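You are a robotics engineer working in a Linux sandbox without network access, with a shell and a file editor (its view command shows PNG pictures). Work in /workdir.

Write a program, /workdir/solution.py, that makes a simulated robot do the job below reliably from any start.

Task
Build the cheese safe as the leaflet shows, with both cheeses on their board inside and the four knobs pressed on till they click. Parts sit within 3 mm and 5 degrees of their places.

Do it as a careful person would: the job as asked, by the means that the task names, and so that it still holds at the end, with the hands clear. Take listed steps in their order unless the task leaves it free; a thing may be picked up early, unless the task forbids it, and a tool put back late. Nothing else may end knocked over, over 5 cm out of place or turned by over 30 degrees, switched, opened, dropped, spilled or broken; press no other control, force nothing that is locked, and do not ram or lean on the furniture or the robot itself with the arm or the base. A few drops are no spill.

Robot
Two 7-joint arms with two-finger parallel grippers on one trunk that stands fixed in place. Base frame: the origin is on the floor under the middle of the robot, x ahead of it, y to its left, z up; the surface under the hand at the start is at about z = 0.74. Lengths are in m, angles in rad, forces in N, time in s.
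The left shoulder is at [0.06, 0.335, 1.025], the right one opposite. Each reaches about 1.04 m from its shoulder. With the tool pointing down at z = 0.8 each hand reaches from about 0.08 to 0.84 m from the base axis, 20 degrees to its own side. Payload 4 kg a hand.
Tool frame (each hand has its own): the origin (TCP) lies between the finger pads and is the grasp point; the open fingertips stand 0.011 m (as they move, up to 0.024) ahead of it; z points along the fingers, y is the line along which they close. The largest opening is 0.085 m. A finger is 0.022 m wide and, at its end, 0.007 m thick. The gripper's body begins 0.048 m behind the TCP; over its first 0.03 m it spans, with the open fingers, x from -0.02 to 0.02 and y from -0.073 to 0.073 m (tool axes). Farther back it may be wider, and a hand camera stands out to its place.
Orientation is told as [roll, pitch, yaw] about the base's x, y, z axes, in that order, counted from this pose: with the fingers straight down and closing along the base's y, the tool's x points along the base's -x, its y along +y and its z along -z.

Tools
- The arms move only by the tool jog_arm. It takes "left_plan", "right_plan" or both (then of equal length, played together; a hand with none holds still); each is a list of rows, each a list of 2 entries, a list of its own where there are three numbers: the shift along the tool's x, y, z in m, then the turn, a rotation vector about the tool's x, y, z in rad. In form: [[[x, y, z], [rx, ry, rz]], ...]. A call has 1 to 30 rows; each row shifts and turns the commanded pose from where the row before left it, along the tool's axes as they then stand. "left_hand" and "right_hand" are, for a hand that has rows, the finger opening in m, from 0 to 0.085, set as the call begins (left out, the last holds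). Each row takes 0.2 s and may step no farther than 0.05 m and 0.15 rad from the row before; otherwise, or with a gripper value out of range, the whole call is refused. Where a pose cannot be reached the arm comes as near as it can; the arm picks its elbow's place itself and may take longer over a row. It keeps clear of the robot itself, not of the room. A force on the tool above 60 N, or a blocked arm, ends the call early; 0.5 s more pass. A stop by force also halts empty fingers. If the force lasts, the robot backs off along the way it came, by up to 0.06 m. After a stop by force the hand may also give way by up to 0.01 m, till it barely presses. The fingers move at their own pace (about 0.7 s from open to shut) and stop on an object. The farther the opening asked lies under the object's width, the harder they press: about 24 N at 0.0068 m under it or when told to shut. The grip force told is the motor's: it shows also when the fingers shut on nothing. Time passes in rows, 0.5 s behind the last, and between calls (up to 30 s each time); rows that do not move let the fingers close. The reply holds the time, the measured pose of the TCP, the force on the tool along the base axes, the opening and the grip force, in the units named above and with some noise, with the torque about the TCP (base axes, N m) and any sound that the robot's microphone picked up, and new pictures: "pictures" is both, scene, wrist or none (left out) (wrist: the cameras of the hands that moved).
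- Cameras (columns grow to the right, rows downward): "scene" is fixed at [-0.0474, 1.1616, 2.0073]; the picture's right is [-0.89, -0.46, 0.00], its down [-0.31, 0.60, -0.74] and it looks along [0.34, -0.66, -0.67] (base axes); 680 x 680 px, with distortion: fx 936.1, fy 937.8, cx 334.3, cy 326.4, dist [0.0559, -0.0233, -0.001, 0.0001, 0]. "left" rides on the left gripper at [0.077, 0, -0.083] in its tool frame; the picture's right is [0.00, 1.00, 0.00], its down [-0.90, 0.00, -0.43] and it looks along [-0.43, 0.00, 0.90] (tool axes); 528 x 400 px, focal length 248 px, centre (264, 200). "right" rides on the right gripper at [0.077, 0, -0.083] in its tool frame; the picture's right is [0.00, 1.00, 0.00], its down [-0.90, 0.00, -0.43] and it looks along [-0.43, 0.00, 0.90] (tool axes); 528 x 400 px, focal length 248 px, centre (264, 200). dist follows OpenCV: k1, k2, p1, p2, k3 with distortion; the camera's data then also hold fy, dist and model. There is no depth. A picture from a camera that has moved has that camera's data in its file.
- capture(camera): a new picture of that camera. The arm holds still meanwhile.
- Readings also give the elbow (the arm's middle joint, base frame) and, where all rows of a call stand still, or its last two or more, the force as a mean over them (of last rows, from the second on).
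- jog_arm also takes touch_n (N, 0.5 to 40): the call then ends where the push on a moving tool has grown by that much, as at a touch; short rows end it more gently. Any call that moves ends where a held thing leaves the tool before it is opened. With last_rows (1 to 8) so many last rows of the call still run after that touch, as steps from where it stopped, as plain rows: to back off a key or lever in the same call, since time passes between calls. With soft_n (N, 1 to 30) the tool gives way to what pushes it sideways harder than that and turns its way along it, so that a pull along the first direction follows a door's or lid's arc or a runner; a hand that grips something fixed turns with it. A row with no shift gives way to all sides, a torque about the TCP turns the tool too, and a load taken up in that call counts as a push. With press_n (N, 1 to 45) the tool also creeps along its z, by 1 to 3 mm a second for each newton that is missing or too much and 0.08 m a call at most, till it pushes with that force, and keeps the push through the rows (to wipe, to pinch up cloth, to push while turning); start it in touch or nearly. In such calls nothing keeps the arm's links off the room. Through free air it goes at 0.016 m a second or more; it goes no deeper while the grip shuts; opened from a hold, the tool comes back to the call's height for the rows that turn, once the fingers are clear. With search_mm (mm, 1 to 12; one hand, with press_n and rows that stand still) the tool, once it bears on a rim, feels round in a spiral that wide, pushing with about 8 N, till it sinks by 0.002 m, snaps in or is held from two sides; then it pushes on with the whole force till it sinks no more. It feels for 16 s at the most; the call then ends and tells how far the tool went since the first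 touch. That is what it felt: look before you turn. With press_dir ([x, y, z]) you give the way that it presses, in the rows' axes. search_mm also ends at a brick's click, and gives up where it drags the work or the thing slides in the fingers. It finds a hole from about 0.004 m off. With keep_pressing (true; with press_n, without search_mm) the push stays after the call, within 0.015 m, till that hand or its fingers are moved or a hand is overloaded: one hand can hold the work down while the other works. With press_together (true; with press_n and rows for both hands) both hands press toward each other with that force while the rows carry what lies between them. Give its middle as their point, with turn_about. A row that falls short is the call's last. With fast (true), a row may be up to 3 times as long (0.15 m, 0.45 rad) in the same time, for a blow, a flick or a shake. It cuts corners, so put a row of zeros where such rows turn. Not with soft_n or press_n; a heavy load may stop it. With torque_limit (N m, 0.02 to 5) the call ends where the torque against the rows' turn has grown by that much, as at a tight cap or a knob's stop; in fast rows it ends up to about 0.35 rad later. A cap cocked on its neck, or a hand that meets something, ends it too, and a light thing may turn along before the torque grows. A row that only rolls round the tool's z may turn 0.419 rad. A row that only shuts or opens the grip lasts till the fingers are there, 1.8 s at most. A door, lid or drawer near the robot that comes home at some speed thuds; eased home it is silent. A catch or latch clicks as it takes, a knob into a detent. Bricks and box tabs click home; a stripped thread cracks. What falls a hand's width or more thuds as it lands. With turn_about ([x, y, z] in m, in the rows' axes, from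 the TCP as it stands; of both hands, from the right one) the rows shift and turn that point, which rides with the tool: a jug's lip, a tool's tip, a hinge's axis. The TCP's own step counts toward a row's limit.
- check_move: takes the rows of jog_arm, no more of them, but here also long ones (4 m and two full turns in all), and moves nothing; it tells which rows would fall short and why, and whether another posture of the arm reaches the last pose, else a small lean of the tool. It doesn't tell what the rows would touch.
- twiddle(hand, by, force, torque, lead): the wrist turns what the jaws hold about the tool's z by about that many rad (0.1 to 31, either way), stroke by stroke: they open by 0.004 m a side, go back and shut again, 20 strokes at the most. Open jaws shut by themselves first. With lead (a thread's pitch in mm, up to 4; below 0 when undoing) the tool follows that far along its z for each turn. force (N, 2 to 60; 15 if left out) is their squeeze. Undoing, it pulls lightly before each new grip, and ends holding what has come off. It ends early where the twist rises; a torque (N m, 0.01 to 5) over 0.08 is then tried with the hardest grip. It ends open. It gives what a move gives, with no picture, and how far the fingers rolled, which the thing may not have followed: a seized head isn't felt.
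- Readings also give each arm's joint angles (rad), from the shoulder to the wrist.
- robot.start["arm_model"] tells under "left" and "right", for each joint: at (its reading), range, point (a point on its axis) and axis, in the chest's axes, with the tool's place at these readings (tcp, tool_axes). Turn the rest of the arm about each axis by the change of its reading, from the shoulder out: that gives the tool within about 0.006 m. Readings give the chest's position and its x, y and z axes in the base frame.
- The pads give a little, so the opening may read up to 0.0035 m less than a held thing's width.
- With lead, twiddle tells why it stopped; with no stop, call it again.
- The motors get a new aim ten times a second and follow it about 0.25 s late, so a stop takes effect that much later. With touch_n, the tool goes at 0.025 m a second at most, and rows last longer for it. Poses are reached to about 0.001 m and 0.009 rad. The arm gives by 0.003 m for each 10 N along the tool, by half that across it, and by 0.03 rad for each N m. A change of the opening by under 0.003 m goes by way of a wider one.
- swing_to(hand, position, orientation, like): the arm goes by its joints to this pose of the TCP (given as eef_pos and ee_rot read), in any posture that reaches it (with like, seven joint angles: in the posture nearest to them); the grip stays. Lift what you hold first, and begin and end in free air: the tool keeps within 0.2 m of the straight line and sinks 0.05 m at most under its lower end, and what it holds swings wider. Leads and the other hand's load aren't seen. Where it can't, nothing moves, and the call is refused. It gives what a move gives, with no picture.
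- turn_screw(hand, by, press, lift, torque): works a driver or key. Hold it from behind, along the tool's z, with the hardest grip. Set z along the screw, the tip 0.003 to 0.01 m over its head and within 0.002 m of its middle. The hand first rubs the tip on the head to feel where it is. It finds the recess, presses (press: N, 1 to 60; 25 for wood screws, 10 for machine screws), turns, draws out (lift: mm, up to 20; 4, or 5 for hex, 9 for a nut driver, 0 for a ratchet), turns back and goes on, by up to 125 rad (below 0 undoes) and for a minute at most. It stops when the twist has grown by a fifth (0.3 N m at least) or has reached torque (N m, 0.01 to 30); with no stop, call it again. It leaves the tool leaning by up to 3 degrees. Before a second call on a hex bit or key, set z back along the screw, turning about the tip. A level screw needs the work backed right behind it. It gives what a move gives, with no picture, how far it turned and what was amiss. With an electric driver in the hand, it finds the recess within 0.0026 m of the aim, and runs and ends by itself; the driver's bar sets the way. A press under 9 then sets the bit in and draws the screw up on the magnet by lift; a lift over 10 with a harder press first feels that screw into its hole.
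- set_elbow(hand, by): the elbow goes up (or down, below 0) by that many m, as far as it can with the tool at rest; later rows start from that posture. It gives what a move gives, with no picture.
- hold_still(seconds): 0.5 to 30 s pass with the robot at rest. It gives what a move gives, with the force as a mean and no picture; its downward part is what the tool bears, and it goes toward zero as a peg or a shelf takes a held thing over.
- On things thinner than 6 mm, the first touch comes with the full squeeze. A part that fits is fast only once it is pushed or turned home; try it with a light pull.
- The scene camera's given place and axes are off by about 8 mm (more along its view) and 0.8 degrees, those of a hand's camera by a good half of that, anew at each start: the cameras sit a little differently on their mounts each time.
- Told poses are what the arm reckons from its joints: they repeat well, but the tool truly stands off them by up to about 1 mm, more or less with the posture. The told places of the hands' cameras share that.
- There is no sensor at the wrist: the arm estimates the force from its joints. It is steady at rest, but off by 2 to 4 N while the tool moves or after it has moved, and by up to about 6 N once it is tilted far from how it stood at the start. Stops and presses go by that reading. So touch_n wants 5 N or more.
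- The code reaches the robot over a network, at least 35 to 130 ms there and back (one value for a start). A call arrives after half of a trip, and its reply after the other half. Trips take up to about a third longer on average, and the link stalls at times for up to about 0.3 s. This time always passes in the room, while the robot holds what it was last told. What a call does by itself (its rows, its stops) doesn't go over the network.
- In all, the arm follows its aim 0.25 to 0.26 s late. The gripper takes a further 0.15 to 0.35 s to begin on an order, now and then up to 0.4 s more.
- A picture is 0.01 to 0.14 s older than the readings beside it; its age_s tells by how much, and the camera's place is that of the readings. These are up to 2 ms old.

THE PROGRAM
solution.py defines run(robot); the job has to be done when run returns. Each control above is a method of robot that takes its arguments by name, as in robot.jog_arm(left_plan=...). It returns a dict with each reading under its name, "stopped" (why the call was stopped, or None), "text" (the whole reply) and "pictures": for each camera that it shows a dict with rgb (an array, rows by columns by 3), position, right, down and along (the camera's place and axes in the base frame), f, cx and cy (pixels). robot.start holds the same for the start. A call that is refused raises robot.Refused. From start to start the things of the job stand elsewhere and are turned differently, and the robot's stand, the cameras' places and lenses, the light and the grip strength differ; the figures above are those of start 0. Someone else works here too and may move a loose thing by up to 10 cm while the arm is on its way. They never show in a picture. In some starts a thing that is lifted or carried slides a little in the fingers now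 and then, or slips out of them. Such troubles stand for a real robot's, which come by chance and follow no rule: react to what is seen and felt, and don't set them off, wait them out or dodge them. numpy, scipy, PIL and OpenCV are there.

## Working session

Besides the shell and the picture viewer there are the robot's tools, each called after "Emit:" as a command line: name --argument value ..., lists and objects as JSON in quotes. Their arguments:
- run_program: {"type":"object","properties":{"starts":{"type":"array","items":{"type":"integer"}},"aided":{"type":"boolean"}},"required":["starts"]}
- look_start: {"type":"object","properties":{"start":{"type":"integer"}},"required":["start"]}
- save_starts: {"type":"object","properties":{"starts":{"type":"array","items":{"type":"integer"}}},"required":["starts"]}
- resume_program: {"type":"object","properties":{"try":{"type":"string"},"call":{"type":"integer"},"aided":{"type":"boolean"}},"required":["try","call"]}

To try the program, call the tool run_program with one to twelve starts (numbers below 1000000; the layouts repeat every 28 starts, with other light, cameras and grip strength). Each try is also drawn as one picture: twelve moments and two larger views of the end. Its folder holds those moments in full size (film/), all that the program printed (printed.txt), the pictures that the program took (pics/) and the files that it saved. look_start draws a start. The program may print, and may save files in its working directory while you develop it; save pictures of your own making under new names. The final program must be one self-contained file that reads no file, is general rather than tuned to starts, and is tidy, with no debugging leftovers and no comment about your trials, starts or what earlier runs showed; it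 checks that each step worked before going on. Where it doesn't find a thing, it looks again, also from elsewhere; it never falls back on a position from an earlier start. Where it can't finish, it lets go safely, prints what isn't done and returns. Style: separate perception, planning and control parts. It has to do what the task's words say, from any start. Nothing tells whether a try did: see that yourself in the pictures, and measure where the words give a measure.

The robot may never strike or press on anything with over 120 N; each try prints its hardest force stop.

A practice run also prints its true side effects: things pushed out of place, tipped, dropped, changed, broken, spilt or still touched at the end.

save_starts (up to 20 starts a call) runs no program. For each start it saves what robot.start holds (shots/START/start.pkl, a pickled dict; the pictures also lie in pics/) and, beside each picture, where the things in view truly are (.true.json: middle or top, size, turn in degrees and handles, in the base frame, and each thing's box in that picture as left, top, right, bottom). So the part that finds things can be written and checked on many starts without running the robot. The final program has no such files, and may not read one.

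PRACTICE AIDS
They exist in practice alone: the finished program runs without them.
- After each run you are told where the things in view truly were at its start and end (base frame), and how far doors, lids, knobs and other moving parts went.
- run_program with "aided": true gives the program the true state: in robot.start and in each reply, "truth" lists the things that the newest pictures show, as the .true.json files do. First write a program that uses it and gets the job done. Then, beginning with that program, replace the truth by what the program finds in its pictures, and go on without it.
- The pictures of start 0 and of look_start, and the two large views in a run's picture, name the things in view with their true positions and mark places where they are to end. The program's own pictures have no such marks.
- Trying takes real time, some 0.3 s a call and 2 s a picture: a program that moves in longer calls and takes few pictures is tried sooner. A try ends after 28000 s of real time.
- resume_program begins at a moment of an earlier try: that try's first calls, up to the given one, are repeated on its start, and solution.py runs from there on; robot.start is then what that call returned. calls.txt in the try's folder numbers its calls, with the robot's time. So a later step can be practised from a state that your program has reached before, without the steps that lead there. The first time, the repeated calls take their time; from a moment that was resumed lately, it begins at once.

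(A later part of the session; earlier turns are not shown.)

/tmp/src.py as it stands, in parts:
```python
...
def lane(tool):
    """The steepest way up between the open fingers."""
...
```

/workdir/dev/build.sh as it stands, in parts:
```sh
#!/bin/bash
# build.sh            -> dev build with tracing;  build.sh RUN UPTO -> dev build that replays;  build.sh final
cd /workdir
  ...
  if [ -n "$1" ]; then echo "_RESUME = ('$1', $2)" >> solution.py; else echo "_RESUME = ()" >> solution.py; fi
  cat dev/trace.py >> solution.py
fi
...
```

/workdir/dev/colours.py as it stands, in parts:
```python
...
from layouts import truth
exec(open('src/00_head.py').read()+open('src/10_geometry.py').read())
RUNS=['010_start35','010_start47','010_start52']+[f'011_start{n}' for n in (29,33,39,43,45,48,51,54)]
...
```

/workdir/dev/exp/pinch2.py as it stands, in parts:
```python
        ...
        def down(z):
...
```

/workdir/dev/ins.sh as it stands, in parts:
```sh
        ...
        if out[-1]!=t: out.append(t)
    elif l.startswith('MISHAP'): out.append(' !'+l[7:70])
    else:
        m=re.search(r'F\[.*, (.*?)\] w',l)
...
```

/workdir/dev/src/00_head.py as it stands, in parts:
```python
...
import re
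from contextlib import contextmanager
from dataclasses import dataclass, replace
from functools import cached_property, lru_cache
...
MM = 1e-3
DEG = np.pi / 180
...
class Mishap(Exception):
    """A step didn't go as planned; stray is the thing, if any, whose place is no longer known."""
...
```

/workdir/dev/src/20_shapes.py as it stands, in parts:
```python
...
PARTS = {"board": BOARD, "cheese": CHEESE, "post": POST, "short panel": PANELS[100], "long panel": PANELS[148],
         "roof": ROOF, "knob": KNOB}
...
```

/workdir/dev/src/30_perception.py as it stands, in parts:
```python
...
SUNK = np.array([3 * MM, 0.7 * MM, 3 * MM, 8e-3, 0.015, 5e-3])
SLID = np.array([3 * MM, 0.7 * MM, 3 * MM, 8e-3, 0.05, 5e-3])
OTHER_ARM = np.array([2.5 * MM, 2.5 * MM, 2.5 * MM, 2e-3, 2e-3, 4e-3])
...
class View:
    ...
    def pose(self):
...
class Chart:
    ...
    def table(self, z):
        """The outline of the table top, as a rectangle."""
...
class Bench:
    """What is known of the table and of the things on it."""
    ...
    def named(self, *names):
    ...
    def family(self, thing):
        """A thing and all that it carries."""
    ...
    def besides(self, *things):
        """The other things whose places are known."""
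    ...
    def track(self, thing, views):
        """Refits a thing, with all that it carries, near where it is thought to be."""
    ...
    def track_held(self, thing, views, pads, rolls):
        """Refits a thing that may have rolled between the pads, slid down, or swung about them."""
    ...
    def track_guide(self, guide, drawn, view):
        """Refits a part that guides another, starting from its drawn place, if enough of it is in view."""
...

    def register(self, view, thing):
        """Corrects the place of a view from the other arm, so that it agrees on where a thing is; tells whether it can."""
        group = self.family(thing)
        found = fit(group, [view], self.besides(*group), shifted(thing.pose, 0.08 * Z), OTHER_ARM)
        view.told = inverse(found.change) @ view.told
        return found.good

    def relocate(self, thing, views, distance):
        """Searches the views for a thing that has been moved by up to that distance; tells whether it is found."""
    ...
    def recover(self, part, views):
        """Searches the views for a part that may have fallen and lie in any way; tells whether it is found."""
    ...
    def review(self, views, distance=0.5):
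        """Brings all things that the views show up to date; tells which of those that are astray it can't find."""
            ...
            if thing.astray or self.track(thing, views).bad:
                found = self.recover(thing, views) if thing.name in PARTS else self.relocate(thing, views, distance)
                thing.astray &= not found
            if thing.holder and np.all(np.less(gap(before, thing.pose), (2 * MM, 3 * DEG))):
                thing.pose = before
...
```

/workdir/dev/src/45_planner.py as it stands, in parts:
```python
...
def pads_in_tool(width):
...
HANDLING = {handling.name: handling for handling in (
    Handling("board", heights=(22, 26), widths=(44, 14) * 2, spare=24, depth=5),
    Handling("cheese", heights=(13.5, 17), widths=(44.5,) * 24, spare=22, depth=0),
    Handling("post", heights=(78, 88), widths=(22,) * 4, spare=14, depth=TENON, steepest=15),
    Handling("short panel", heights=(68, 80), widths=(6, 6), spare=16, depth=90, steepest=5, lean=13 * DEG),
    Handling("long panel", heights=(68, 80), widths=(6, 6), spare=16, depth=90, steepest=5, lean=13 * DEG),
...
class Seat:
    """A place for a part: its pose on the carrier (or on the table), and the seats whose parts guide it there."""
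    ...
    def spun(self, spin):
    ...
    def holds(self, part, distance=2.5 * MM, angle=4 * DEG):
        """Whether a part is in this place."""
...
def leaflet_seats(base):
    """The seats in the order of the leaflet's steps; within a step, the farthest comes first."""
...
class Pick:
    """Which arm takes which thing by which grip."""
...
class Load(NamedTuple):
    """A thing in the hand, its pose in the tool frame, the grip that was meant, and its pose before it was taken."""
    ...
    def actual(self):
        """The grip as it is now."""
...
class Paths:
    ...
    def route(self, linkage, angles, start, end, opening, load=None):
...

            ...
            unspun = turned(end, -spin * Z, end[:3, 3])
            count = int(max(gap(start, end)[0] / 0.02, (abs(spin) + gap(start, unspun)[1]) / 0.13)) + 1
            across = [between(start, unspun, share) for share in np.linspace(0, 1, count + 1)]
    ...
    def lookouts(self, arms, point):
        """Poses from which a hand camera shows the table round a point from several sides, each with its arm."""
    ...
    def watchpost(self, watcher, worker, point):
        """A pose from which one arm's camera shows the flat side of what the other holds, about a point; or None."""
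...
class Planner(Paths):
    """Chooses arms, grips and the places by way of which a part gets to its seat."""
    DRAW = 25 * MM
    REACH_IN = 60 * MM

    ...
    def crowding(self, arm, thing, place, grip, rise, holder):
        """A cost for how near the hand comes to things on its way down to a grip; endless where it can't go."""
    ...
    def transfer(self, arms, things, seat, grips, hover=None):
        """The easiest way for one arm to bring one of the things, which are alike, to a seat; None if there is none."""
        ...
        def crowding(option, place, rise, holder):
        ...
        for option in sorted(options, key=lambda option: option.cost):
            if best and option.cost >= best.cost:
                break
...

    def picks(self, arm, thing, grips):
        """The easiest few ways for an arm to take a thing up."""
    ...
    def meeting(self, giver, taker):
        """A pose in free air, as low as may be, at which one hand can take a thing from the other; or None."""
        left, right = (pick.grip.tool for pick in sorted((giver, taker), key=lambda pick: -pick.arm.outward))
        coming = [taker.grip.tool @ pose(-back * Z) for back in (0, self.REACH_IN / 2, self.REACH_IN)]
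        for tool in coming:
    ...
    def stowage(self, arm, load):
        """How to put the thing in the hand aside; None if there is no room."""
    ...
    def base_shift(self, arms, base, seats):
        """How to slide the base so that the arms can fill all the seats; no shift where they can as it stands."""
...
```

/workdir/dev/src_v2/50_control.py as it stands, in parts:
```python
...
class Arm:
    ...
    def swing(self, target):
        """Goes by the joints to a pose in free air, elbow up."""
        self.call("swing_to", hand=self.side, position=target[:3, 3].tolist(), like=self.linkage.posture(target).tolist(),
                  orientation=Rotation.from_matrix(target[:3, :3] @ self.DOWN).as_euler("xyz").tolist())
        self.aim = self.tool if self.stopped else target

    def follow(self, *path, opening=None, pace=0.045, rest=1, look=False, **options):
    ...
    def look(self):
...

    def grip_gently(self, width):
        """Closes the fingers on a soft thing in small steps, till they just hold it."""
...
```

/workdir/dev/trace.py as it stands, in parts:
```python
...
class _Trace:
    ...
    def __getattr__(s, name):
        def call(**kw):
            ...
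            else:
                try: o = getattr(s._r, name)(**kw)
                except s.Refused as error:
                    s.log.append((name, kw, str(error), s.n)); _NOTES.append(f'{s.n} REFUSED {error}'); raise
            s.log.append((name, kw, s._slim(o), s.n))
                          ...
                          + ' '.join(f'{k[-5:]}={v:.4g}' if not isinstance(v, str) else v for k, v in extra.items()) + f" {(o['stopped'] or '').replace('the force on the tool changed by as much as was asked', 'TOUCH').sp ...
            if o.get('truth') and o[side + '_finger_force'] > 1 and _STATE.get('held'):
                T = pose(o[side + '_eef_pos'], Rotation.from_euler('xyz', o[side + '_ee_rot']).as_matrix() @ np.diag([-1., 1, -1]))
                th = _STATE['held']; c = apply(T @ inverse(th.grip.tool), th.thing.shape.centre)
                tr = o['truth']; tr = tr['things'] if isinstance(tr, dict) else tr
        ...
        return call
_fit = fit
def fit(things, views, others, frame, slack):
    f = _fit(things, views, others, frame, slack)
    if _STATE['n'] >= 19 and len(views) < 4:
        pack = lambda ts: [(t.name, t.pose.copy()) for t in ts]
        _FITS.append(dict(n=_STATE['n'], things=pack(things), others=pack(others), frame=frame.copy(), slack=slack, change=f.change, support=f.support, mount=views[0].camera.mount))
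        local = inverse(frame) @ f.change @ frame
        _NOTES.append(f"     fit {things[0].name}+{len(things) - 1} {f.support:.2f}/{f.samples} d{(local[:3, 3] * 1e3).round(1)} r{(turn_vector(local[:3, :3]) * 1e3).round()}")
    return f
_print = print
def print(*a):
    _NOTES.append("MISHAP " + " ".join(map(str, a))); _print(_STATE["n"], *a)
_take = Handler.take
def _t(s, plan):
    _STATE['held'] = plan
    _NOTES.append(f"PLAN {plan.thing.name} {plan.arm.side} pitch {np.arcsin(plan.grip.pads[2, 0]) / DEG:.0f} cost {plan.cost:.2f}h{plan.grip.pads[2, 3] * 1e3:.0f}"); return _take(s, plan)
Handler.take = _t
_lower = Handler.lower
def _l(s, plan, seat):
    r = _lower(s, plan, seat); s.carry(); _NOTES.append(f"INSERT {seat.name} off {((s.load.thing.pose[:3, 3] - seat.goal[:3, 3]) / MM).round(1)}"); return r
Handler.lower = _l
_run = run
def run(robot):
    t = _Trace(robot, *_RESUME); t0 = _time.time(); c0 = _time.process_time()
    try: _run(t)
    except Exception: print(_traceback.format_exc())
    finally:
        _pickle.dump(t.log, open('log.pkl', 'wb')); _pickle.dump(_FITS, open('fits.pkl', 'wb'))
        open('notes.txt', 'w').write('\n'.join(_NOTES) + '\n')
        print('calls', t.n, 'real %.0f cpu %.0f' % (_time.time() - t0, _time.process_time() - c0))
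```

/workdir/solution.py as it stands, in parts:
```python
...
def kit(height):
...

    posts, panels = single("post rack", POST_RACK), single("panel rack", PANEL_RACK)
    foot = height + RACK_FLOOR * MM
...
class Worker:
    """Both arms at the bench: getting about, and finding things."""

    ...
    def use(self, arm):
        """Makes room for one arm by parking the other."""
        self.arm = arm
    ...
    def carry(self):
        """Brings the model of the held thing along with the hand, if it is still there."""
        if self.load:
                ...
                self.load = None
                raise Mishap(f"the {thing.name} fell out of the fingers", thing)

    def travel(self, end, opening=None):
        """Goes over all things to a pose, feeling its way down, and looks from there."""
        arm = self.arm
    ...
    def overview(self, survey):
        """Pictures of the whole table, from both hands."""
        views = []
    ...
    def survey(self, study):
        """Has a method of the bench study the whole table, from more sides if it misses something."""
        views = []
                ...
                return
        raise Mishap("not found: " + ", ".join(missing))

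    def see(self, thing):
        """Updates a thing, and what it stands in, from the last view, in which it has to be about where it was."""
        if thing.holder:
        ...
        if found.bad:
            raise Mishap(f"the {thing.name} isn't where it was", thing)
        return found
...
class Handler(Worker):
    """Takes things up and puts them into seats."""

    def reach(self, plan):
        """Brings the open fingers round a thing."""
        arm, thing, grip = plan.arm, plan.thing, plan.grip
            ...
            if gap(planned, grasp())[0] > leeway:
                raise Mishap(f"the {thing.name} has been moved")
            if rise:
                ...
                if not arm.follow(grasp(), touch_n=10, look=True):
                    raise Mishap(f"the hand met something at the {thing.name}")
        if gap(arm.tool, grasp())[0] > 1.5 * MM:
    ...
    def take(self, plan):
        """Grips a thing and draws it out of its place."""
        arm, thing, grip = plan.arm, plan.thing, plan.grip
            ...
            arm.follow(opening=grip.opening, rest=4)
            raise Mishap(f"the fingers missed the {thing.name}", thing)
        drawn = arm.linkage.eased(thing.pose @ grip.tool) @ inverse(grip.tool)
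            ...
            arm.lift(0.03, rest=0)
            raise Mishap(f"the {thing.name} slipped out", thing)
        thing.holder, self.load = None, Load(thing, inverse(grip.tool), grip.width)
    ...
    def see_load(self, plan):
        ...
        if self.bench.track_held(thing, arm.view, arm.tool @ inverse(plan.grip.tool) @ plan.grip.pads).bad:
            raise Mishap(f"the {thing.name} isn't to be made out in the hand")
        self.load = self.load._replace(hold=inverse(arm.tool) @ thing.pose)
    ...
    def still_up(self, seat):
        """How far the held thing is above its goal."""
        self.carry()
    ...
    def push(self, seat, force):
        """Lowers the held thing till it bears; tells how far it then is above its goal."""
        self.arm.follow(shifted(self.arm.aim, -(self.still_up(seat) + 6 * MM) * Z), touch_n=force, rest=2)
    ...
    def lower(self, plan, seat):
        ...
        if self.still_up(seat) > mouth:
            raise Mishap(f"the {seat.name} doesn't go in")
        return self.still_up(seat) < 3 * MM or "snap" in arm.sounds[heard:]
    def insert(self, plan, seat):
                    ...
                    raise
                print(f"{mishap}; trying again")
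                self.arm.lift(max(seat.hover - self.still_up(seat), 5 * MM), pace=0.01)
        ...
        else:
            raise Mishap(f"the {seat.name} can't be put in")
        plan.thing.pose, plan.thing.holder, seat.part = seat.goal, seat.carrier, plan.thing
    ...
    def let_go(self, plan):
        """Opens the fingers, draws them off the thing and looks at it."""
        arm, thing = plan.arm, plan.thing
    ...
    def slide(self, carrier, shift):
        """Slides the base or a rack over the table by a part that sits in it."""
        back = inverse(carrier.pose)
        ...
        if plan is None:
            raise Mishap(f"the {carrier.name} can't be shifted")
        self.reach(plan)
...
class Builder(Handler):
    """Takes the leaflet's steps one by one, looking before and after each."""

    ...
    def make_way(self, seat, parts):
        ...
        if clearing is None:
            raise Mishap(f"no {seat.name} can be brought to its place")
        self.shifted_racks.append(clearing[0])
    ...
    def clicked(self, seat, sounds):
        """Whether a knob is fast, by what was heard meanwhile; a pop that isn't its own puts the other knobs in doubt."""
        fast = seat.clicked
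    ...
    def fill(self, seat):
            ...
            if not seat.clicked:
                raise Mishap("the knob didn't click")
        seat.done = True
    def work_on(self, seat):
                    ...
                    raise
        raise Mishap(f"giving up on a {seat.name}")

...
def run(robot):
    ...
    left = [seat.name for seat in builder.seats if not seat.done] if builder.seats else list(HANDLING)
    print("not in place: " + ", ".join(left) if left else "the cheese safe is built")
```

```bash
cd /workdir/dev; python - <<'E'
def sub(f,a,b):
    s=open(f).read();assert s.count(a)==1,(f,a);open(f,'w').write(s.replace(a,b))
f='src/45_planner.py'
sub(f,'if best and option.cost >= best.cost:','if best and option.cost > best.cost - 0.02:')
sub(f,'gap(start, end)[0] / 0.02,','gap(start, end)[0] / (0.019 if load else 0.04),')
sub(f,'REACH_IN = 60 * MM','REACH_IN = 90 * MM')
sub(f,'for back in (0, self.REACH_IN / 2, self.REACH_IN)]','for back in np.linspace(0, self.REACH_IN, 4)]')
sub(f,'''    def picks(self, arm, thing, grips):''','''    def allows(self, plan, grip):
        """Whether a transfer can be carried through with another grip."""
        seat, place = plan.seat, plan.seat.spun(plan.spin)
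        strain = self.strain(plan.arm.linkage, place @ grip.tool, seat.hover)
        return np.isfinite(strain + self.crowding(plan.arm, plan.thing, place, grip, seat.hover, seat.carrier))

    def picks(self, arm, thing, grips):''')
f='src/30_perception.py'
sub(f,'''    def register(self, view, thing):
        """Corrects the place of a view from the other arm, so that it agrees on where a thing is; tells whether it can."""
        group = self.family(thing)
        found = fit(group, [view], self.besides(*group), shifted(thing.pose, 0.08 * Z), OTHER_ARM)
        view.told = inverse(found.change) @ view.told
        return found.good
''','''    def discord(self, thing, view):
        """The fit of a thing, which one arm has measured, to a view from the other arm."""
        group = self.family(thing)
        return fit(group, [view], self.besides(*group), pose(group[-1].centre), OTHER_ARM)
''')
sub(f,'''                found = self.recover(thing, views) if thing.name in PARTS else self.relocate(thing, views, distance)
                thing.astray &= not found
''','''                if thing.name in PARTS:
                    thing.astray &= not self.recover(thing, views)
                else:
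                    thing.astray &= not (self.track(thing, views).good or self.relocate(thing, views, distance))
''')
f='src/50_control.py'
sub(f,'''        self.call("swing_to", hand=self.side, position=target[:3, 3].tolist(), like=self.linkage.posture(target).tolist(),
                  orientation=Rotation.from_matrix(target[:3, :3] @ self.DOWN).as_euler("xyz").tolist())
        self.aim = self.tool if self.stopped else target
''','''        angles = self.linkage.posture(target)
        if angles is None:
            raise Mishap(f"the {self.side} arm can't reach there")
        self.call("swing_to", hand=self.side, position=target[:3, 3].tolist(), like=angles.tolist(),
                  orientation=Rotation.from_matrix(target[:3, :3] @ self.DOWN).as_euler("xyz").tolist())
        self.aim = self.tool if self.stopped else target
''')
sub(f,'''    def grip_gently(self, width):''','''    def shut(self):
        self.follow(opening=0, rest=6)

    def open(self, opening):
        self.follow(opening=opening, rest=5)

    def grip_gently(self, width):''')
sub('src/00_head.py','from contextlib import contextmanager\n','from collections import Counter\nfrom contextlib import contextmanager, suppress\n')
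E
cat > src/60_job.py <<'E'


# ======================================================================================
# The job
# ======================================================================================

class Worker:
    """Both arms at the bench: getting about, and finding things."""

    SURVEYS = ((((0.62, 0.06, 1.12), 0, 25), ((0.66, 0.02, 1.04), -90, 10),
                ((0.62, -0.04, 1.02), 90, 10), ((0.56, -0.12, 1.02), -140, 0)),
               (((0.56, 0.22, 1.06), -20, 15), ((0.68, -0.1, 1.04), 10, 20),
                ((0.5, 0.05, 1.04), 140, 0), ((0.46, -0.05, 1.04), -60, 5)))

    def __init__(self, robot):
        self.arms = [Arm(robot, "left"), Arm(robot, "right")]
        self.arm, self.helper = self.arms
        self.bench = Bench()
        self.planner = Planner(self.bench)
        self.load = None
        self.watched = None

    @property
    def free_air(self):
        """The height from which on a hand may swing."""
        return self.bench.height + (0.33 if self.load else 0.25)

    def rise(self, arm, height):
        if height - arm.aim[2, 3] > 5 * MM:
            arm.lift(height - arm.aim[2, 3], rest=0)

    def park(self, arm):
        place = hand_pose((0.36, arm.outward * 0.56, 1.08), arm.outward * 0.6)
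        if gap(arm.tool, place)[0] > 0.02:
            self.rise(arm, self.bench.height + 0.25)
            arm.swing(place)

    def use(self, arm):
        """Makes room for one arm by parking the other."""
        self.arm, self.helper = self.arms if arm is self.arms[0] else self.arms[::-1]
        self.watched = None
        self.park(self.helper)

    def carry(self):
        """Brings the model of the held thing along with the hand, if it is still there."""
        if self.load:
            thing, hold, grip, _ = self.load
            thing.pose = self.arm.tool @ hold
            if not self.arm.holds(grip.width):
                self.load = None
                raise Mishap(f"the {thing.name} fell out of the fingers", thing)

    def move(self, *path, **options):
        """Follows a path on which nothing should be met."""
        arrived = self.arm.follow(*path, **options)
        self.carry()
        if not arrived:
            raise Mishap(f"the {self.arm.side} arm was stopped on its way")

    def cross(self, end, opening=None, look=False):
        """Goes over all things till the hand is above a pose; gives the rest of the way down."""
        arm = self.arm
        route = self.planner.route(arm.linkage, arm.angles, arm.aim, end, round(opening or arm.opening, 3), self.load)
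        if route is None or not self.load and abs(arm.angles[2]) > 0.35:
            above = shifted(end, max(self.free_air - end[2, 3], 0) * Z)
            self.rise(arm, self.free_air)
            self.carry()
            arm.swing(arm.linkage.eased(above))
            route = [], [arm.linkage.eased(tool) for tool in stepped([above, end], 0.04, 1)]
        self.move(*route[0], opening=opening, pace=0.033 if self.load else 0.048, look=look)
        return route[1]

    def travel(self, end, opening=None):
        """Goes over all things to a pose, feeling its way down, and looks from there."""
        self.move(*self.cross(end, opening), touch_n=12, look=True)

    def overview(self, survey):
        """Pictures of the whole table, from both hands."""
        views = []
        for arm, middle in zip(self.arms, (0.15, -0.3)):
            self.use(arm)
            self.rise(arm, self.free_air)
            for (x, y, z), heading, pitch in survey:
                arm.swing(hand_pose((x, middle + arm.outward * y, z), arm.outward * heading * DEG, pitch * DEG))
                views.append(arm.look())
        return views

    def survey(self, study):
        """Has a method of the bench study the whole table, from more sides if it misses something."""
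        views = []
        for survey in self.SURVEYS:
            views += self.overview(survey)
            missing = study(views)
            if not missing:
                return
        raise Mishap("not found: " + ", ".join(missing))

    def look_round(self, thing):
        """Studies the table round a thing from several sides."""
        views = []
        for arm, lookout in self.planner.lookouts(self.arms, thing.centre):
            with suppress(Mishap):
                self.use(arm)
                self.travel(lookout, 0.085)
                views.append(arm.view)
        if views:
            self.bench.review(views, 0.15)

    def search(self, thing):
        """Looks for a thing that has been moved or dropped: from round about, and else all over the table."""
        before = thing.centre
        self.look_round(thing)
        if thing.astray:
            self.survey(self.bench.review)
        if thing.fallen and np.linalg.norm((thing.centre - before)[:2]) > 0.08:
            thing.astray = True
            self.look_round(thing)
            thing.astray = False

    def see(self, thing):
        """Updates a thing, and what it stands in, from the last view, in which it has to be about where it was."""
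        if thing.holder:
            self.see(thing.holder)
        found = self.bench.track(thing, [self.arm.view])
        if found.bad:
            raise Mishap(f"the {thing.name} isn't where it was", thing)
        thing.astray = False
        return found

    def watch(self, seat):
        """Has the other arm look at a seat from the side."""
        if seat.carrier and not self.watched:
            point = apply(seat.goal, PARTS[seat.name].centre) + 0.75 * seat.hover * Z
            if (post := self.planner.watchpost(self.helper, self.arm, point)) is not None:
                self.helper.swing(post)
                self.watched = seat.carrier

    def views(self):
        """The last view, and one from the arm that watches, made to agree with it on where the carrier stands."""
        if self.watched:
            side = self.helper.look()
            found = self.bench.discord(self.watched, side)
            if found.good:
                side.told = inverse(found.change) @ side.told
                return [self.arm.view, side]
        return [self.arm.view]


class Handler(Worker):
    """Takes things up and puts them into seats."""

    def reach(self, pick):
        """Brings the open fingers round a thing."""
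        arm, thing, grip = pick.arm, pick.thing, pick.grip
        way = lane(thing.pose @ grip.onset)

        def grasp(rise=0.0):
            return arm.linkage.eased(shifted(thing.pose @ grip.onset, rise * way))

        def check(leeway):
            planned = grasp()
            self.see(thing)
            if gap(planned, grasp())[0] > leeway:
                raise Mishap(f"the {thing.name} has been moved")

        above = np.max((thing.skin - (thing.pose @ grip.pads)[:3, 3]) @ way) + 35 * MM
        self.use(arm)
        self.travel(grasp(above), grip.opening)
        check(12 * MM)
        arm.follow(grasp(above - 20 * MM), rest=0)
        if arm.follow(grasp(), touch_n=10, look=True):
            check(4 * MM)
            if gap(arm.tool, grasp())[0] > 1.5 * MM:
                arm.follow(arm.corrected(grasp()))
        elif not thing.fallen or gap(arm.tool, grasp())[0] > 4 * MM:
            arm.follow(shifted(arm.aim, above * way))
            raise Mishap(f"the hand met something at the {thing.name}", thing)
        else:
            arm.follow(shifted(arm.aim, 1.5 * MM * way))

    def gripped(self, pick):
        """The load of a hand that has just shut: the pads have centred the thing and turned it square to them."""
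        error = inverse(pick.arm.tool) @ pick.thing.pose @ pick.grip.tool
        error = pose(error[:3, 3] * (X + Z), turn(turn_vector(error[:3, :3]) * Y))
        return Load(pick.thing, error @ inverse(pick.grip.tool), pick.grip, pick.thing.pose)

    def take(self, pick):
        """Grips a thing and draws it out of its place."""
        arm, thing, grip = pick.arm, pick.thing, pick.grip
        self.reach(pick)
        if grip.outward:
            arm.follow(arm.aim @ pose(12 * MM * Z), touch_n=5, rest=3)
        if thing.shape is CHEESE:
            arm.grip_gently(grip.width)
        else:
            arm.shut()
        if not arm.holds(grip.width):
            arm.open(grip.opening)
            arm.follow(arm.linkage.eased(shifted(arm.aim, 0.05 * lane(arm.aim))))
            raise Mishap(f"the fingers missed the {thing.name}", thing)
        load = self.gripped(pick)
        arm.follow(arm.linkage.eased(shifted(arm.aim, Planner.DRAW * lane(arm.aim))), pace=0.008, rest=2)
        if not arm.holds(grip.width):
            raise Mishap(f"the {thing.name} slipped out", thing)
        thing.holder, self.load = None, load

    def see_load(self):
        """Measures how the thing sits in the hand."""
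        self.carry()
        thing, _, grip, _ = self.load
        pads = self.arm.tool @ pads_in_tool(grip.width)
        if self.bench.track_held(thing, self.views(), pads, rolls=thing.shape is KNOB or grip.outward).bad:
            raise Mishap(f"the {thing.name} isn't to be made out in the hand")
        self.load = self.load._replace(hold=inverse(self.arm.tool) @ thing.pose)

    def hand_over(self, plan):
        """Passes the held thing to the other hand."""
        giver, taker, thing = self.arm, plan.arm, plan.thing
        self.travel(plan.meeting @ inverse(self.load.hold))
        self.see_load()
        self.move(plan.meeting @ inverse(self.load.hold), pace=0.01)
        taker.swing(thing.pose @ plan.grip.tool @ pose(-Planner.REACH_IN * Z))
        for back in (65 * MM, 0):
            arrived = taker.follow(thing.pose @ plan.grip.tool @ pose(-back * Z), opening=plan.grip.opening, touch_n=7, look=True)
            if (found := self.bench.discord(thing, taker.view)).good:
                thing.pose = found.change @ thing.pose
        if arrived:
            taker.shut()
        if not (arrived and taker.holds(plan.grip.width)):
            taker.open(plan.grip.opening)
            taker.follow(taker.aim @ pose(-Planner.REACH_IN * Z))
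            raise Mishap(f"the {thing.name} couldn't be handed over")
        self.load = self.gripped(plan)._replace(origin=self.load.origin)
        giver.open(plan.giver.grip.opening)
        giver.follow(giver.aim @ pose(-Planner.REACH_IN * Z), pace=0.015)
        self.use(taker)

    def above(self, plan, rise, skew):
        """The tool's pose for the held thing that far above its goal, turned by skew about the end that is in view."""
        tool = shifted(plan.seat.spun(plan.spin) @ inverse(self.load.hold), rise * Z)
        return turned(tool, skew * Z, apply(tool, 0.05 * X))

    def see_seat(self, seat):
        if seat.carrier:
            self.see(seat.carrier)
        for guide in seat.guides:
            self.bench.track_guide(guide.part, guide.drawn, self.arm.view)

    def line_up(self, plan, skew):
        """Brings the held thing down to just above the mouth of its seat, measuring both on the way."""
        arm, seat, skin = self.arm, plan.seat, plan.thing.shape.skin
        for rise in (seat.hover, seat.depth + 3 * MM):
            target = self.above(plan, rise, skew)
            sink = plan.thing.skin[:, 2].min() - apply(target @ self.load.hold, skin)[:, 2].min()
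            self.move(arm.linkage.eased(shifted(target, max(sink, 0) * Z)), target, touch_n=8, look=True)
            if seat.name != "roof":
                self.see_seat(seat)
            self.see_load()
        target, foot = self.above(plan, seat.depth + 3 * MM, skew), apply(self.load.hold, skin[skin[:, 2] < 5 * MM])
        for _ in range(3):
            astray = np.linalg.norm((apply(arm.tool, foot) - apply(target, foot))[:, :2], axis=1).max()
            if astray < 0.8 * MM and gap(arm.tool, target)[1] < 0.012:
                break
            arm.follow(between(arm.aim, arm.corrected(target), 0.7))

    def still_up(self, seat):
        """How far the held thing is above its goal."""
        self.carry()
        return self.load.thing.centre[2] - apply(seat.goal, self.load.thing.shape.centre)[2]

    def push(self, seat, force):
        """Lowers the held thing till it bears; tells how far it then is above its goal."""
        self.arm.follow(shifted(self.arm.aim, -(self.still_up(seat) + 6 * MM) * Z), touch_n=force, rest=2)
        return self.still_up(seat)

    def enter_grooves(self):
        """Lowers a panel a little way, and checks that no corner has caught on a post and swung it in the fingers."""
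        hold = self.load.hold
        free = self.arm.follow(shifted(self.arm.aim, -12 * MM * Z), touch_n=7, look=True)
        self.see_load()
        if not free or gap(hold, self.load.hold)[1] > 0.03:
            raise Mishap(f"the {self.load.thing.name} caught on a post")

    def lower(self, seat):
        """Lowers the held thing into its seat, till it is felt to be all the way in."""
        arm, heard = self.arm, len(self.arm.sounds)
        if not seat.depth:
            arm.follow(shifted(arm.aim, -self.still_up(seat) * Z), touch_n=6)
        elif seat.name == "knob":
            for force in (7, 10):
                if "snap" not in arm.sounds[heard:]:
                    self.push(seat, force)
        else:
            grooved = seat.guides and "panel" in seat.name
            if grooved:
                self.enter_grooves()
            if self.push(seat, 7) > max(seat.depth / 2, 3 * MM) and not grooved:
                arm.press(12, search_mm=4)
            if self.still_up(seat) > 3 * MM:
                self.push(seat, 10)
            if self.watched:
                arm.look()
                self.see_load()
        if self.still_up(seat) > (6 if seat.name == "knob" else 3.5) * MM and "snap" not in arm.sounds[heard:]:
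            raise Mishap(f"the {seat.name} doesn't go in")

    def try_seat(self, plan, skew):
        """Carries the held thing over its seat and puts it in; tells whether the grip, as it has become, allows that."""
        seat = plan.seat
        self.cross(self.above(plan, seat.hover, skew), look=True)
        if skew or "panel" in seat.name:
            self.watch(seat)
        self.carry()
        if seat.name != "roof":
            self.see_seat(seat)
        self.see_load()
        slid = np.greater(gap(self.load.actual.pads, plan.grip.pads), (3 * MM, 3 * DEG)).any()
        if slid and not self.planner.allows(plan, self.load.actual):
            return False
        self.line_up(plan, skew)
        self.lower(seat)
        return True

    def insert(self, plan):
        """Brings the held thing into a seat and lets go of it."""
        thing, seat = plan.thing, plan.seat
        self.use(plan.arm)
        for skew in (0, 0.008, -0.008):
            try:
                if not self.try_seat(plan, skew):
                    break
                thing.pose, thing.holder, seat.part = seat.spun(plan.spin), seat.carrier, thing
                thing.fallen = thing.astray = tilt_of(thing.pose) > 0.2
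                return self.let_go(plan)
            except Mishap as mishap:
                if not self.load:
                    raise
                print(f"{mishap}; trying again")
                self.arm.lift(max(seat.hover - self.still_up(seat), 5 * MM), pace=0.01)
                self.carry()
                if seat.carrier and seat.carrier.astray:
                    self.arm.lift(0.06, look=True)
                    self.carry()
                    self.bench.relocate(seat.carrier, [self.arm.view], 0.13)
                    seat.carrier.astray = False
        raise Mishap(f"the {seat.name} can't be put in")

    def let_go(self, pick):
        """Opens the fingers, draws them off the thing and looks at it."""
        self.arm.open(pick.grip.opening)
        self.load = None
        self.arm.lift(pick.thing.skin[:, 2].max() - self.arm.tool[2, 3] + 58 * MM, look=True)

    def put_away(self):
        """Puts the held thing into its rack or on the table, or at least sets it down without a fall."""
        thing, _, grip, _ = self.load
        with suppress(Mishap):
            if plan := self.planner.stowage(self.arm, self.load):
                self.insert(plan)
        thing.astray = True
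        if self.load:
            self.arm.lift(self.bench.height - thing.skin[:, 2].min(), touch_n=6)
            self.carry()
            self.let_go(Pick(0, self.arm, thing, grip))

    def bring(self, plan):
        """Carries a transfer through; the hands are empty afterwards, come what may."""
        try:
            self.take(plan.giver or plan)
            plan.seat.part = None
            if plan.giver:
                self.hand_over(plan)
            self.insert(plan)
        finally:
            if self.load:
                self.put_away()

    def slide(self, carrier, shift):
        """Slides the base or a rack over the table by a part that sits in it."""
        back, plans = inverse(carrier.pose), []
        for part in self.bench.family(carrier)[1:]:
            if part.shape.symmetry:
                there = Seat(part.name, carrier, back @ shifted(part.pose, shift))
                plans.append(self.planner.transfer(self.arms, [part], there, HANDLING[part.name].grips, 0))
        plan = min(filter(None, plans), key=lambda plan: plan.cost, default=None)
        if plan is None:
            raise Mishap(f"the {carrier.name} can't be shifted")
        self.reach(plan)
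        self.arm.shut()
        goal, rest = carrier.pose[:3, 3] + shift, shift
        for _ in range(3):
            self.arm.follow(shifted(self.arm.aim, rest), pace=0.005, look=True)
            self.bench.move(carrier, pose(rest))
            self.bench.track(carrier, [self.arm.view])
            rest = (goal - carrier.pose[:3, 3]) @ unit(shift) * unit(shift)
            if rest @ unit(shift) < 2 * MM:
                break
        self.arm.follow(shifted(self.arm.aim, -3 * MM * unit(shift)))
        self.let_go(plan)
        self.see(plan.thing)


class Builder(Handler):
    """Takes the leaflet's steps one by one, looking before and after each."""

    TRIES = 9

    def __init__(self, robot):
        super().__init__(robot)
        self.seats = []
        self.shifted_racks = []

    @property
    def open_seats(self):
        return [seat for seat in self.seats if not seat.done]

    def loose_parts(self, name):
        return [thing for thing in self.bench.named(name) if all(seat.part is not thing for seat in self.seats)]

    def bring_nearer(self, base):
        """Slides the base nearer, by the board in it, if the arms can't reach all seats; tells whether it did."""
        shift = self.planner.base_shift(self.arms, base, self.open_seats) if self.seats[0].done else 0 * X
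        if shift.any():
            self.slide(base, shift)
        return shift.any()

    def clear_way(self, seat, parts):
        """Slides a rack a little aside where it bars the way to a part."""
        racks = [rack for rack in self.bench.named("post rack", "panel rack") if rack not in self.shifted_racks]
        clearing = self.planner.way_clearing(self.arms, parts, seat, racks)
        if clearing is None:
            raise Mishap(f"no {seat.name} can be brought to its place")
        self.shifted_racks.append(clearing[0])
        self.slide(*clearing)

    def choose(self, seat):
        """Plans the next move for a seat: with the part that is in it already, a fallen one, or any loose one."""
        parts = [seat.part] if seat.part else self.loose_parts(seat.name)
        fallen, standing = ([part for part in parts if part.fallen is state] for state in (True, False))

        def rescue(things):
            return next(filter(None, (self.planner.rescue(self.arms, thing, seat) for thing in things)), None)

        while not (plan := rescue(fallen) or self.planner.transfer(self.arms, standing, seat, HANDLING[seat.name].grips)):
            if not self.bring_nearer(seat.carrier):
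                if plan := rescue(standing):
                    break
                self.clear_way(seat, parts)
        return plan

    def clicked(self, seat, sounds):
        """Whether a knob is fast, by what was heard meanwhile; a pop that isn't its own puts the other knobs in doubt."""
        fast = seat.clicked
        for sound in sounds:
            if sound == "pop" and not fast:
                for other in self.seats:
                    other.done &= other.name != "knob"
            fast = {"snap": True, "pop": False}.get(sound, fast)
        return fast

    def fill(self, seat):
        """Brings a part into a seat, or a step nearer to it, and checks how it sits."""
        if seat is self.seats[1]:
            self.bring_nearer(seat.carrier)
        plan = self.choose(seat)
        if plan.seat.name == "roof" and plan.seat is seat and not seat.part:
            self.use(plan.arm)
            self.travel(shifted(seat.spun(plan.spin) @ plan.grip.tool, 24 * MM * Z), plan.grip.opening)
            self.see_seat(seat)
        plan.arm.sounds.clear()
        try:
            self.bring(plan)
        finally:
            seat.clicked = seat.name == "knob" and self.clicked(seat, plan.arm.sounds)
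        found = self.bench.track(plan.thing, self.views())
        if not (found.good and found.support > (0.5 if seat.name == "cheese" else 0.6) and plan.seat.holds(plan.thing)):
            raise Mishap(f"the {seat.name} needs a closer look", plan.thing)
        if plan.seat is seat:
            if seat.name == "knob" and not seat.clicked:
                raise Mishap("the knob didn't click")
            seat.done = True

    def take_stock(self):
        """Notes which seats hold their parts, after things have been found anew."""
        for seat in self.seats:
            if seat.part and not seat.holds(seat.part, 15 * MM, 30 * DEG):
                seat.part, seat.clicked = None, False
            for part in self.loose_parts(seat.name):
                if not seat.part and seat.holds(part, 15 * MM, 30 * DEG):
                    seat.part = part
            if seat.part:
                seat.part.holder, seat.part.fallen = seat.carrier, False
            seat.done = bool(seat.part and seat.holds(seat.part) and (seat.clicked or seat.name != "knob"))

    def build(self):
        self.survey(self.bench.discover)
        self.seats, tries = leaflet_seats(self.bench.named("base")[0]), Counter()
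        while self.open_seats:
            seat = self.open_seats[0]
            tries[seat] += 1
            if tries[seat] > self.TRIES:
                raise Mishap(f"giving up on a {seat.name}")
            try:
                self.fill(seat)
            except Mishap as mishap:
                print(f"{mishap}; looking again")
                for thing in self.bench.things:
                    if thing.astray:
                        self.search(thing)
                if tries[seat] in (4, 7):
                    self.survey(self.bench.review)
                self.take_stock()


def run(robot):
    builder = Builder(robot)
    try:
        builder.build()
    except Mishap as mishap:
        print(mishap)
    for arm in (builder.helper, builder.arm):
        with suppress(Mishap):
            builder.park(arm)
    left = [seat.name for seat in builder.open_seats] if builder.seats else list(PARTS)
    print("not in place: " + ", ".join(left) if left else "the cheese safe is built")
E
python - <<'E'
def sub(f,a,b):
    s=open(f).read();assert s.count(a)==1,(f,a);open(f,'w').write(s.replace(a,b))
sub('src/60_job.py','''        fallen, standing = ([part for part in parts if part.fallen is state] for state in (True, False))
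''','''        fallen, standing = [part for part in parts if part.fallen], [part for part in parts if not part.fallen]
''')
f='trace.py';s=open(f).read();s=s[:s.index('_fit = fit')]
s=s.replace("            else:\n                try: o = getattr(s._r, name)(**kw)\n","            else:\n                try: o = getattr(s._r, name)(**kw)\n")
s=s.replace("""th = _STATE['held']; c = apply(T @ inverse(th.grip.tool), th.thing.shape.centre)""","""th = _STATE['held']; c = apply(T @ inverse(th.grip.tool), th.thing.shape.centre)""")
s=s.replace("if o.get('truth') and o[side + '_finger_force'] > 1 and _STATE.get('held'):","if o.get('truth'): _STATE['truth'] = o['truth']\n            if o.get('truth') and o.get('pictures') and o[side + '_finger_force'] > 1 and _STATE.get('held'):")
s+='''_fit = fit
def fit(things, views, others, frame, slack):
    f = _fit(things, views, others, frame, slack)
    if _STATE['n'] >= 19 and not _STATE.get('quiet'):
        pack = lambda ts: [(t.name, t.pose.copy()) for t in ts]
        if slack is not SLID and slack is not SUNK:
            _FITS.append(dict(n=views[-1].n, ns=[v.n for v in views], things=pack(things), others=pack(others), frame=frame.copy(), slack=slack, change=f.change, support=f.support, mount=views[-1].camera.mount, told=views[-1].told))
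            local = inverse(frame) @ f.change @ frame
            _NOTES.append(f"     fit {things[0].name}+{len(things) - 1} v{len(views)} {f.support:.2f}/{f.samples} d{(local[:3, 3] * 1e3).round(1)} r{(turn_vector(local[:3, :3]) * 1e3).round()}")
    return f
def _wrap(cls, name):
    def deco(g):
        old = getattr(cls, name); setattr(cls, name, lambda s, *a, **k: g(old, s, *a, **k))
    return deco
@_wrap(View, '__init__')
def _(old, s, *a): old(s, *a); s.n = _STATE['n']
_print = print
def print(*a):
    _NOTES.append("MISHAP " + " ".join(map(str, a))); _print(_STATE["n"], *a)
def _grip(p): return f"{p.arm.side} pitch {np.arcsin(np.clip(p.grip.pads[2, 0], -1, 1)) / DEG:.0f} cost {p.cost:.2f}h{p.grip.pads[2, 3] * 1e3:.0f}"
@_wrap(Handler, 'bring')
def _(old, s, plan):
    _NOTES.append(f"PLAN {plan.thing.name} {_grip(plan)}")
    if plan.giver or plan.seat not in s.seats: _NOTES.append(f"VIA {plan.seat.carrier and plan.seat.carrier.name} {plan.seat.goal[:3, 3].round(3)} tilt {tilt_of(plan.seat.goal):.1f}" + (f" giver {_grip(plan.giver)} pinch {plan.giver.grip.outward} at {plan.meeting[:3, 3].round(2)}" if plan.giver else ""))
    return old(s, plan)
@_wrap(Handler, 'gripped')
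def _(old, s, pick): _STATE['held'] = pick; return old(s, pick)
@_wrap(Handler, 'see_load')
def _(old, s):
    old(s); e = s.load.hold @ s.load.grip.pads; e = inverse(pads_in_tool(s.load.grip.width)) @ e
    _NOTES.append(f"     HOLD d{(e[:3, 3] / MM).round(1)} r{(turn_vector(e[:3, :3]) * 1e3).round()}")
@_wrap(Handler, 'lower')
def _(old, s, seat):
    old(s, seat); s.carry(); _NOTES.append(f"INSERT {seat.name} off {((s.load.thing.centre - apply(seat.goal, s.load.thing.shape.centre)) / MM).round(1)}")
@_wrap(Bench, 'review')
def _(old, s, views, *a):
    _FITS.append(dict(n=-1, ns=[v.n for v in views], bench=[(t.name, t.pose.copy(), t.holder and s.things.index(t.holder), t.fallen, t.astray) for t in s.things], outline=s.outline, height=s.height, mounts=[v.camera.mount for v in views], balance=[v.camera.balance for v in views]))
    _STATE['quiet'] = True; r = old(s, views, *a); _STATE['quiet'] = False; return r
@_wrap(Bench, 'recover')
def _(old, s, part, views):
    r = old(s, part, views); _NOTES.append(f"FOUND {part.name} {r} {part.centre.round(3)} tilt {tilt_of(part.pose) / DEG:.0f} fallen {part.fallen} holder {part.holder and part.holder.name}"); return r
# fault injection: _FAULTS maps "name count" to "drop" or "slide"
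_COUNT = Counter()
@_wrap(Handler, 'take')
def _(old, s, pick):
    _COUNT[pick.thing.name] += 1; _STATE['fault'] = _FAULTS.get(f"{pick.thing.name} {_COUNT[pick.thing.name]}"); return old(s, pick)
@_wrap(Arm, 'shut')
def _(old, s):
    if _STATE.get('fault') != 'slide': return old(s)
    _STATE['fault'] = None; aim = s.aim; rng = np.random.default_rng(int(s.tool[0, 3] * 1e4))
    up, a = rng.uniform(6, 17) * MM, rng.uniform(-0.15, 0.15); _NOTES.append(f"FAULT slide {up / MM:.0f} {a:.2f}")
    s.follow(turned(shifted(aim, up * Z), a * aim[:3, 1], aim[:3, 3])); old(s); s.tool = aim
@_wrap(Worker, 'move')
def _(old, s, *path, **k):
    if not (s.load and _STATE.get('fault') == 'drop' and len(path) > 4): return old(s, *path, **k)
    _STATE['fault'] = None; rng = np.random.default_rng(int(s.arm.tool[0, 3] * 1e4)); cut = int(rng.uniform(0.05, 0.7) * len(path)); _NOTES.append(f"FAULT drop at {cut}/{len(path)}")
    s.arm.follow(*path[:cut + 1], pace=k.get('pace'), rest=0); s.arm.follow(*path[cut + 1:cut + 5], opening=s.load.grip.width + 0.02, pace=k.get('pace'), rest=1); s.arm.squeeze = 0; s.carry()
_run = run
def run(robot):
    t = _Trace(robot, *_RESUME); t0 = _time.time(); c0 = _time.process_time()
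    try: _run(t)
    except Exception: print(_traceback.format_exc()[-900:])
    finally:
        _pickle.dump(t.log, open('log.pkl', 'wb')); _pickle.dump(_FITS, open('fits.pkl', 'wb'))
        open('notes.txt', 'w').write('\\n'.join(_NOTES) + '\\n')
        print('calls', t.n, 'real %.0f cpu %.0f' % (_time.time() - t0, _time.process_time() - c0))
'''
open(f,'w').write(s)
sub('build.sh','''  cat dev/trace.py >> solution.py''','''  echo "_FAULTS = ${FAULTS:-{\\}}" >> solution.py
  cat dev/trace.py >> solution.py''')
sub('ins.sh',"    elif l.startswith('MISHAP'): out.append(' !'+l[7:70])\n","    elif l.startswith('MISHAP'): out.append(' !'+l[7:70].replace('; looking again','').replace('; trying again','.'))\n    elif l.startswith(('VIA','FOUND','FAULT')): out.append(' {'+re.sub(r'\\s+',' ',l)+'}')\n")
E
./build.sh; grep -n "^_FAULTS" ../solution.py; python -m pyflakes ../solution.py 2>/dev/null | head
```

```text
2306 solution.py
2192:_FAULTS = {}
```

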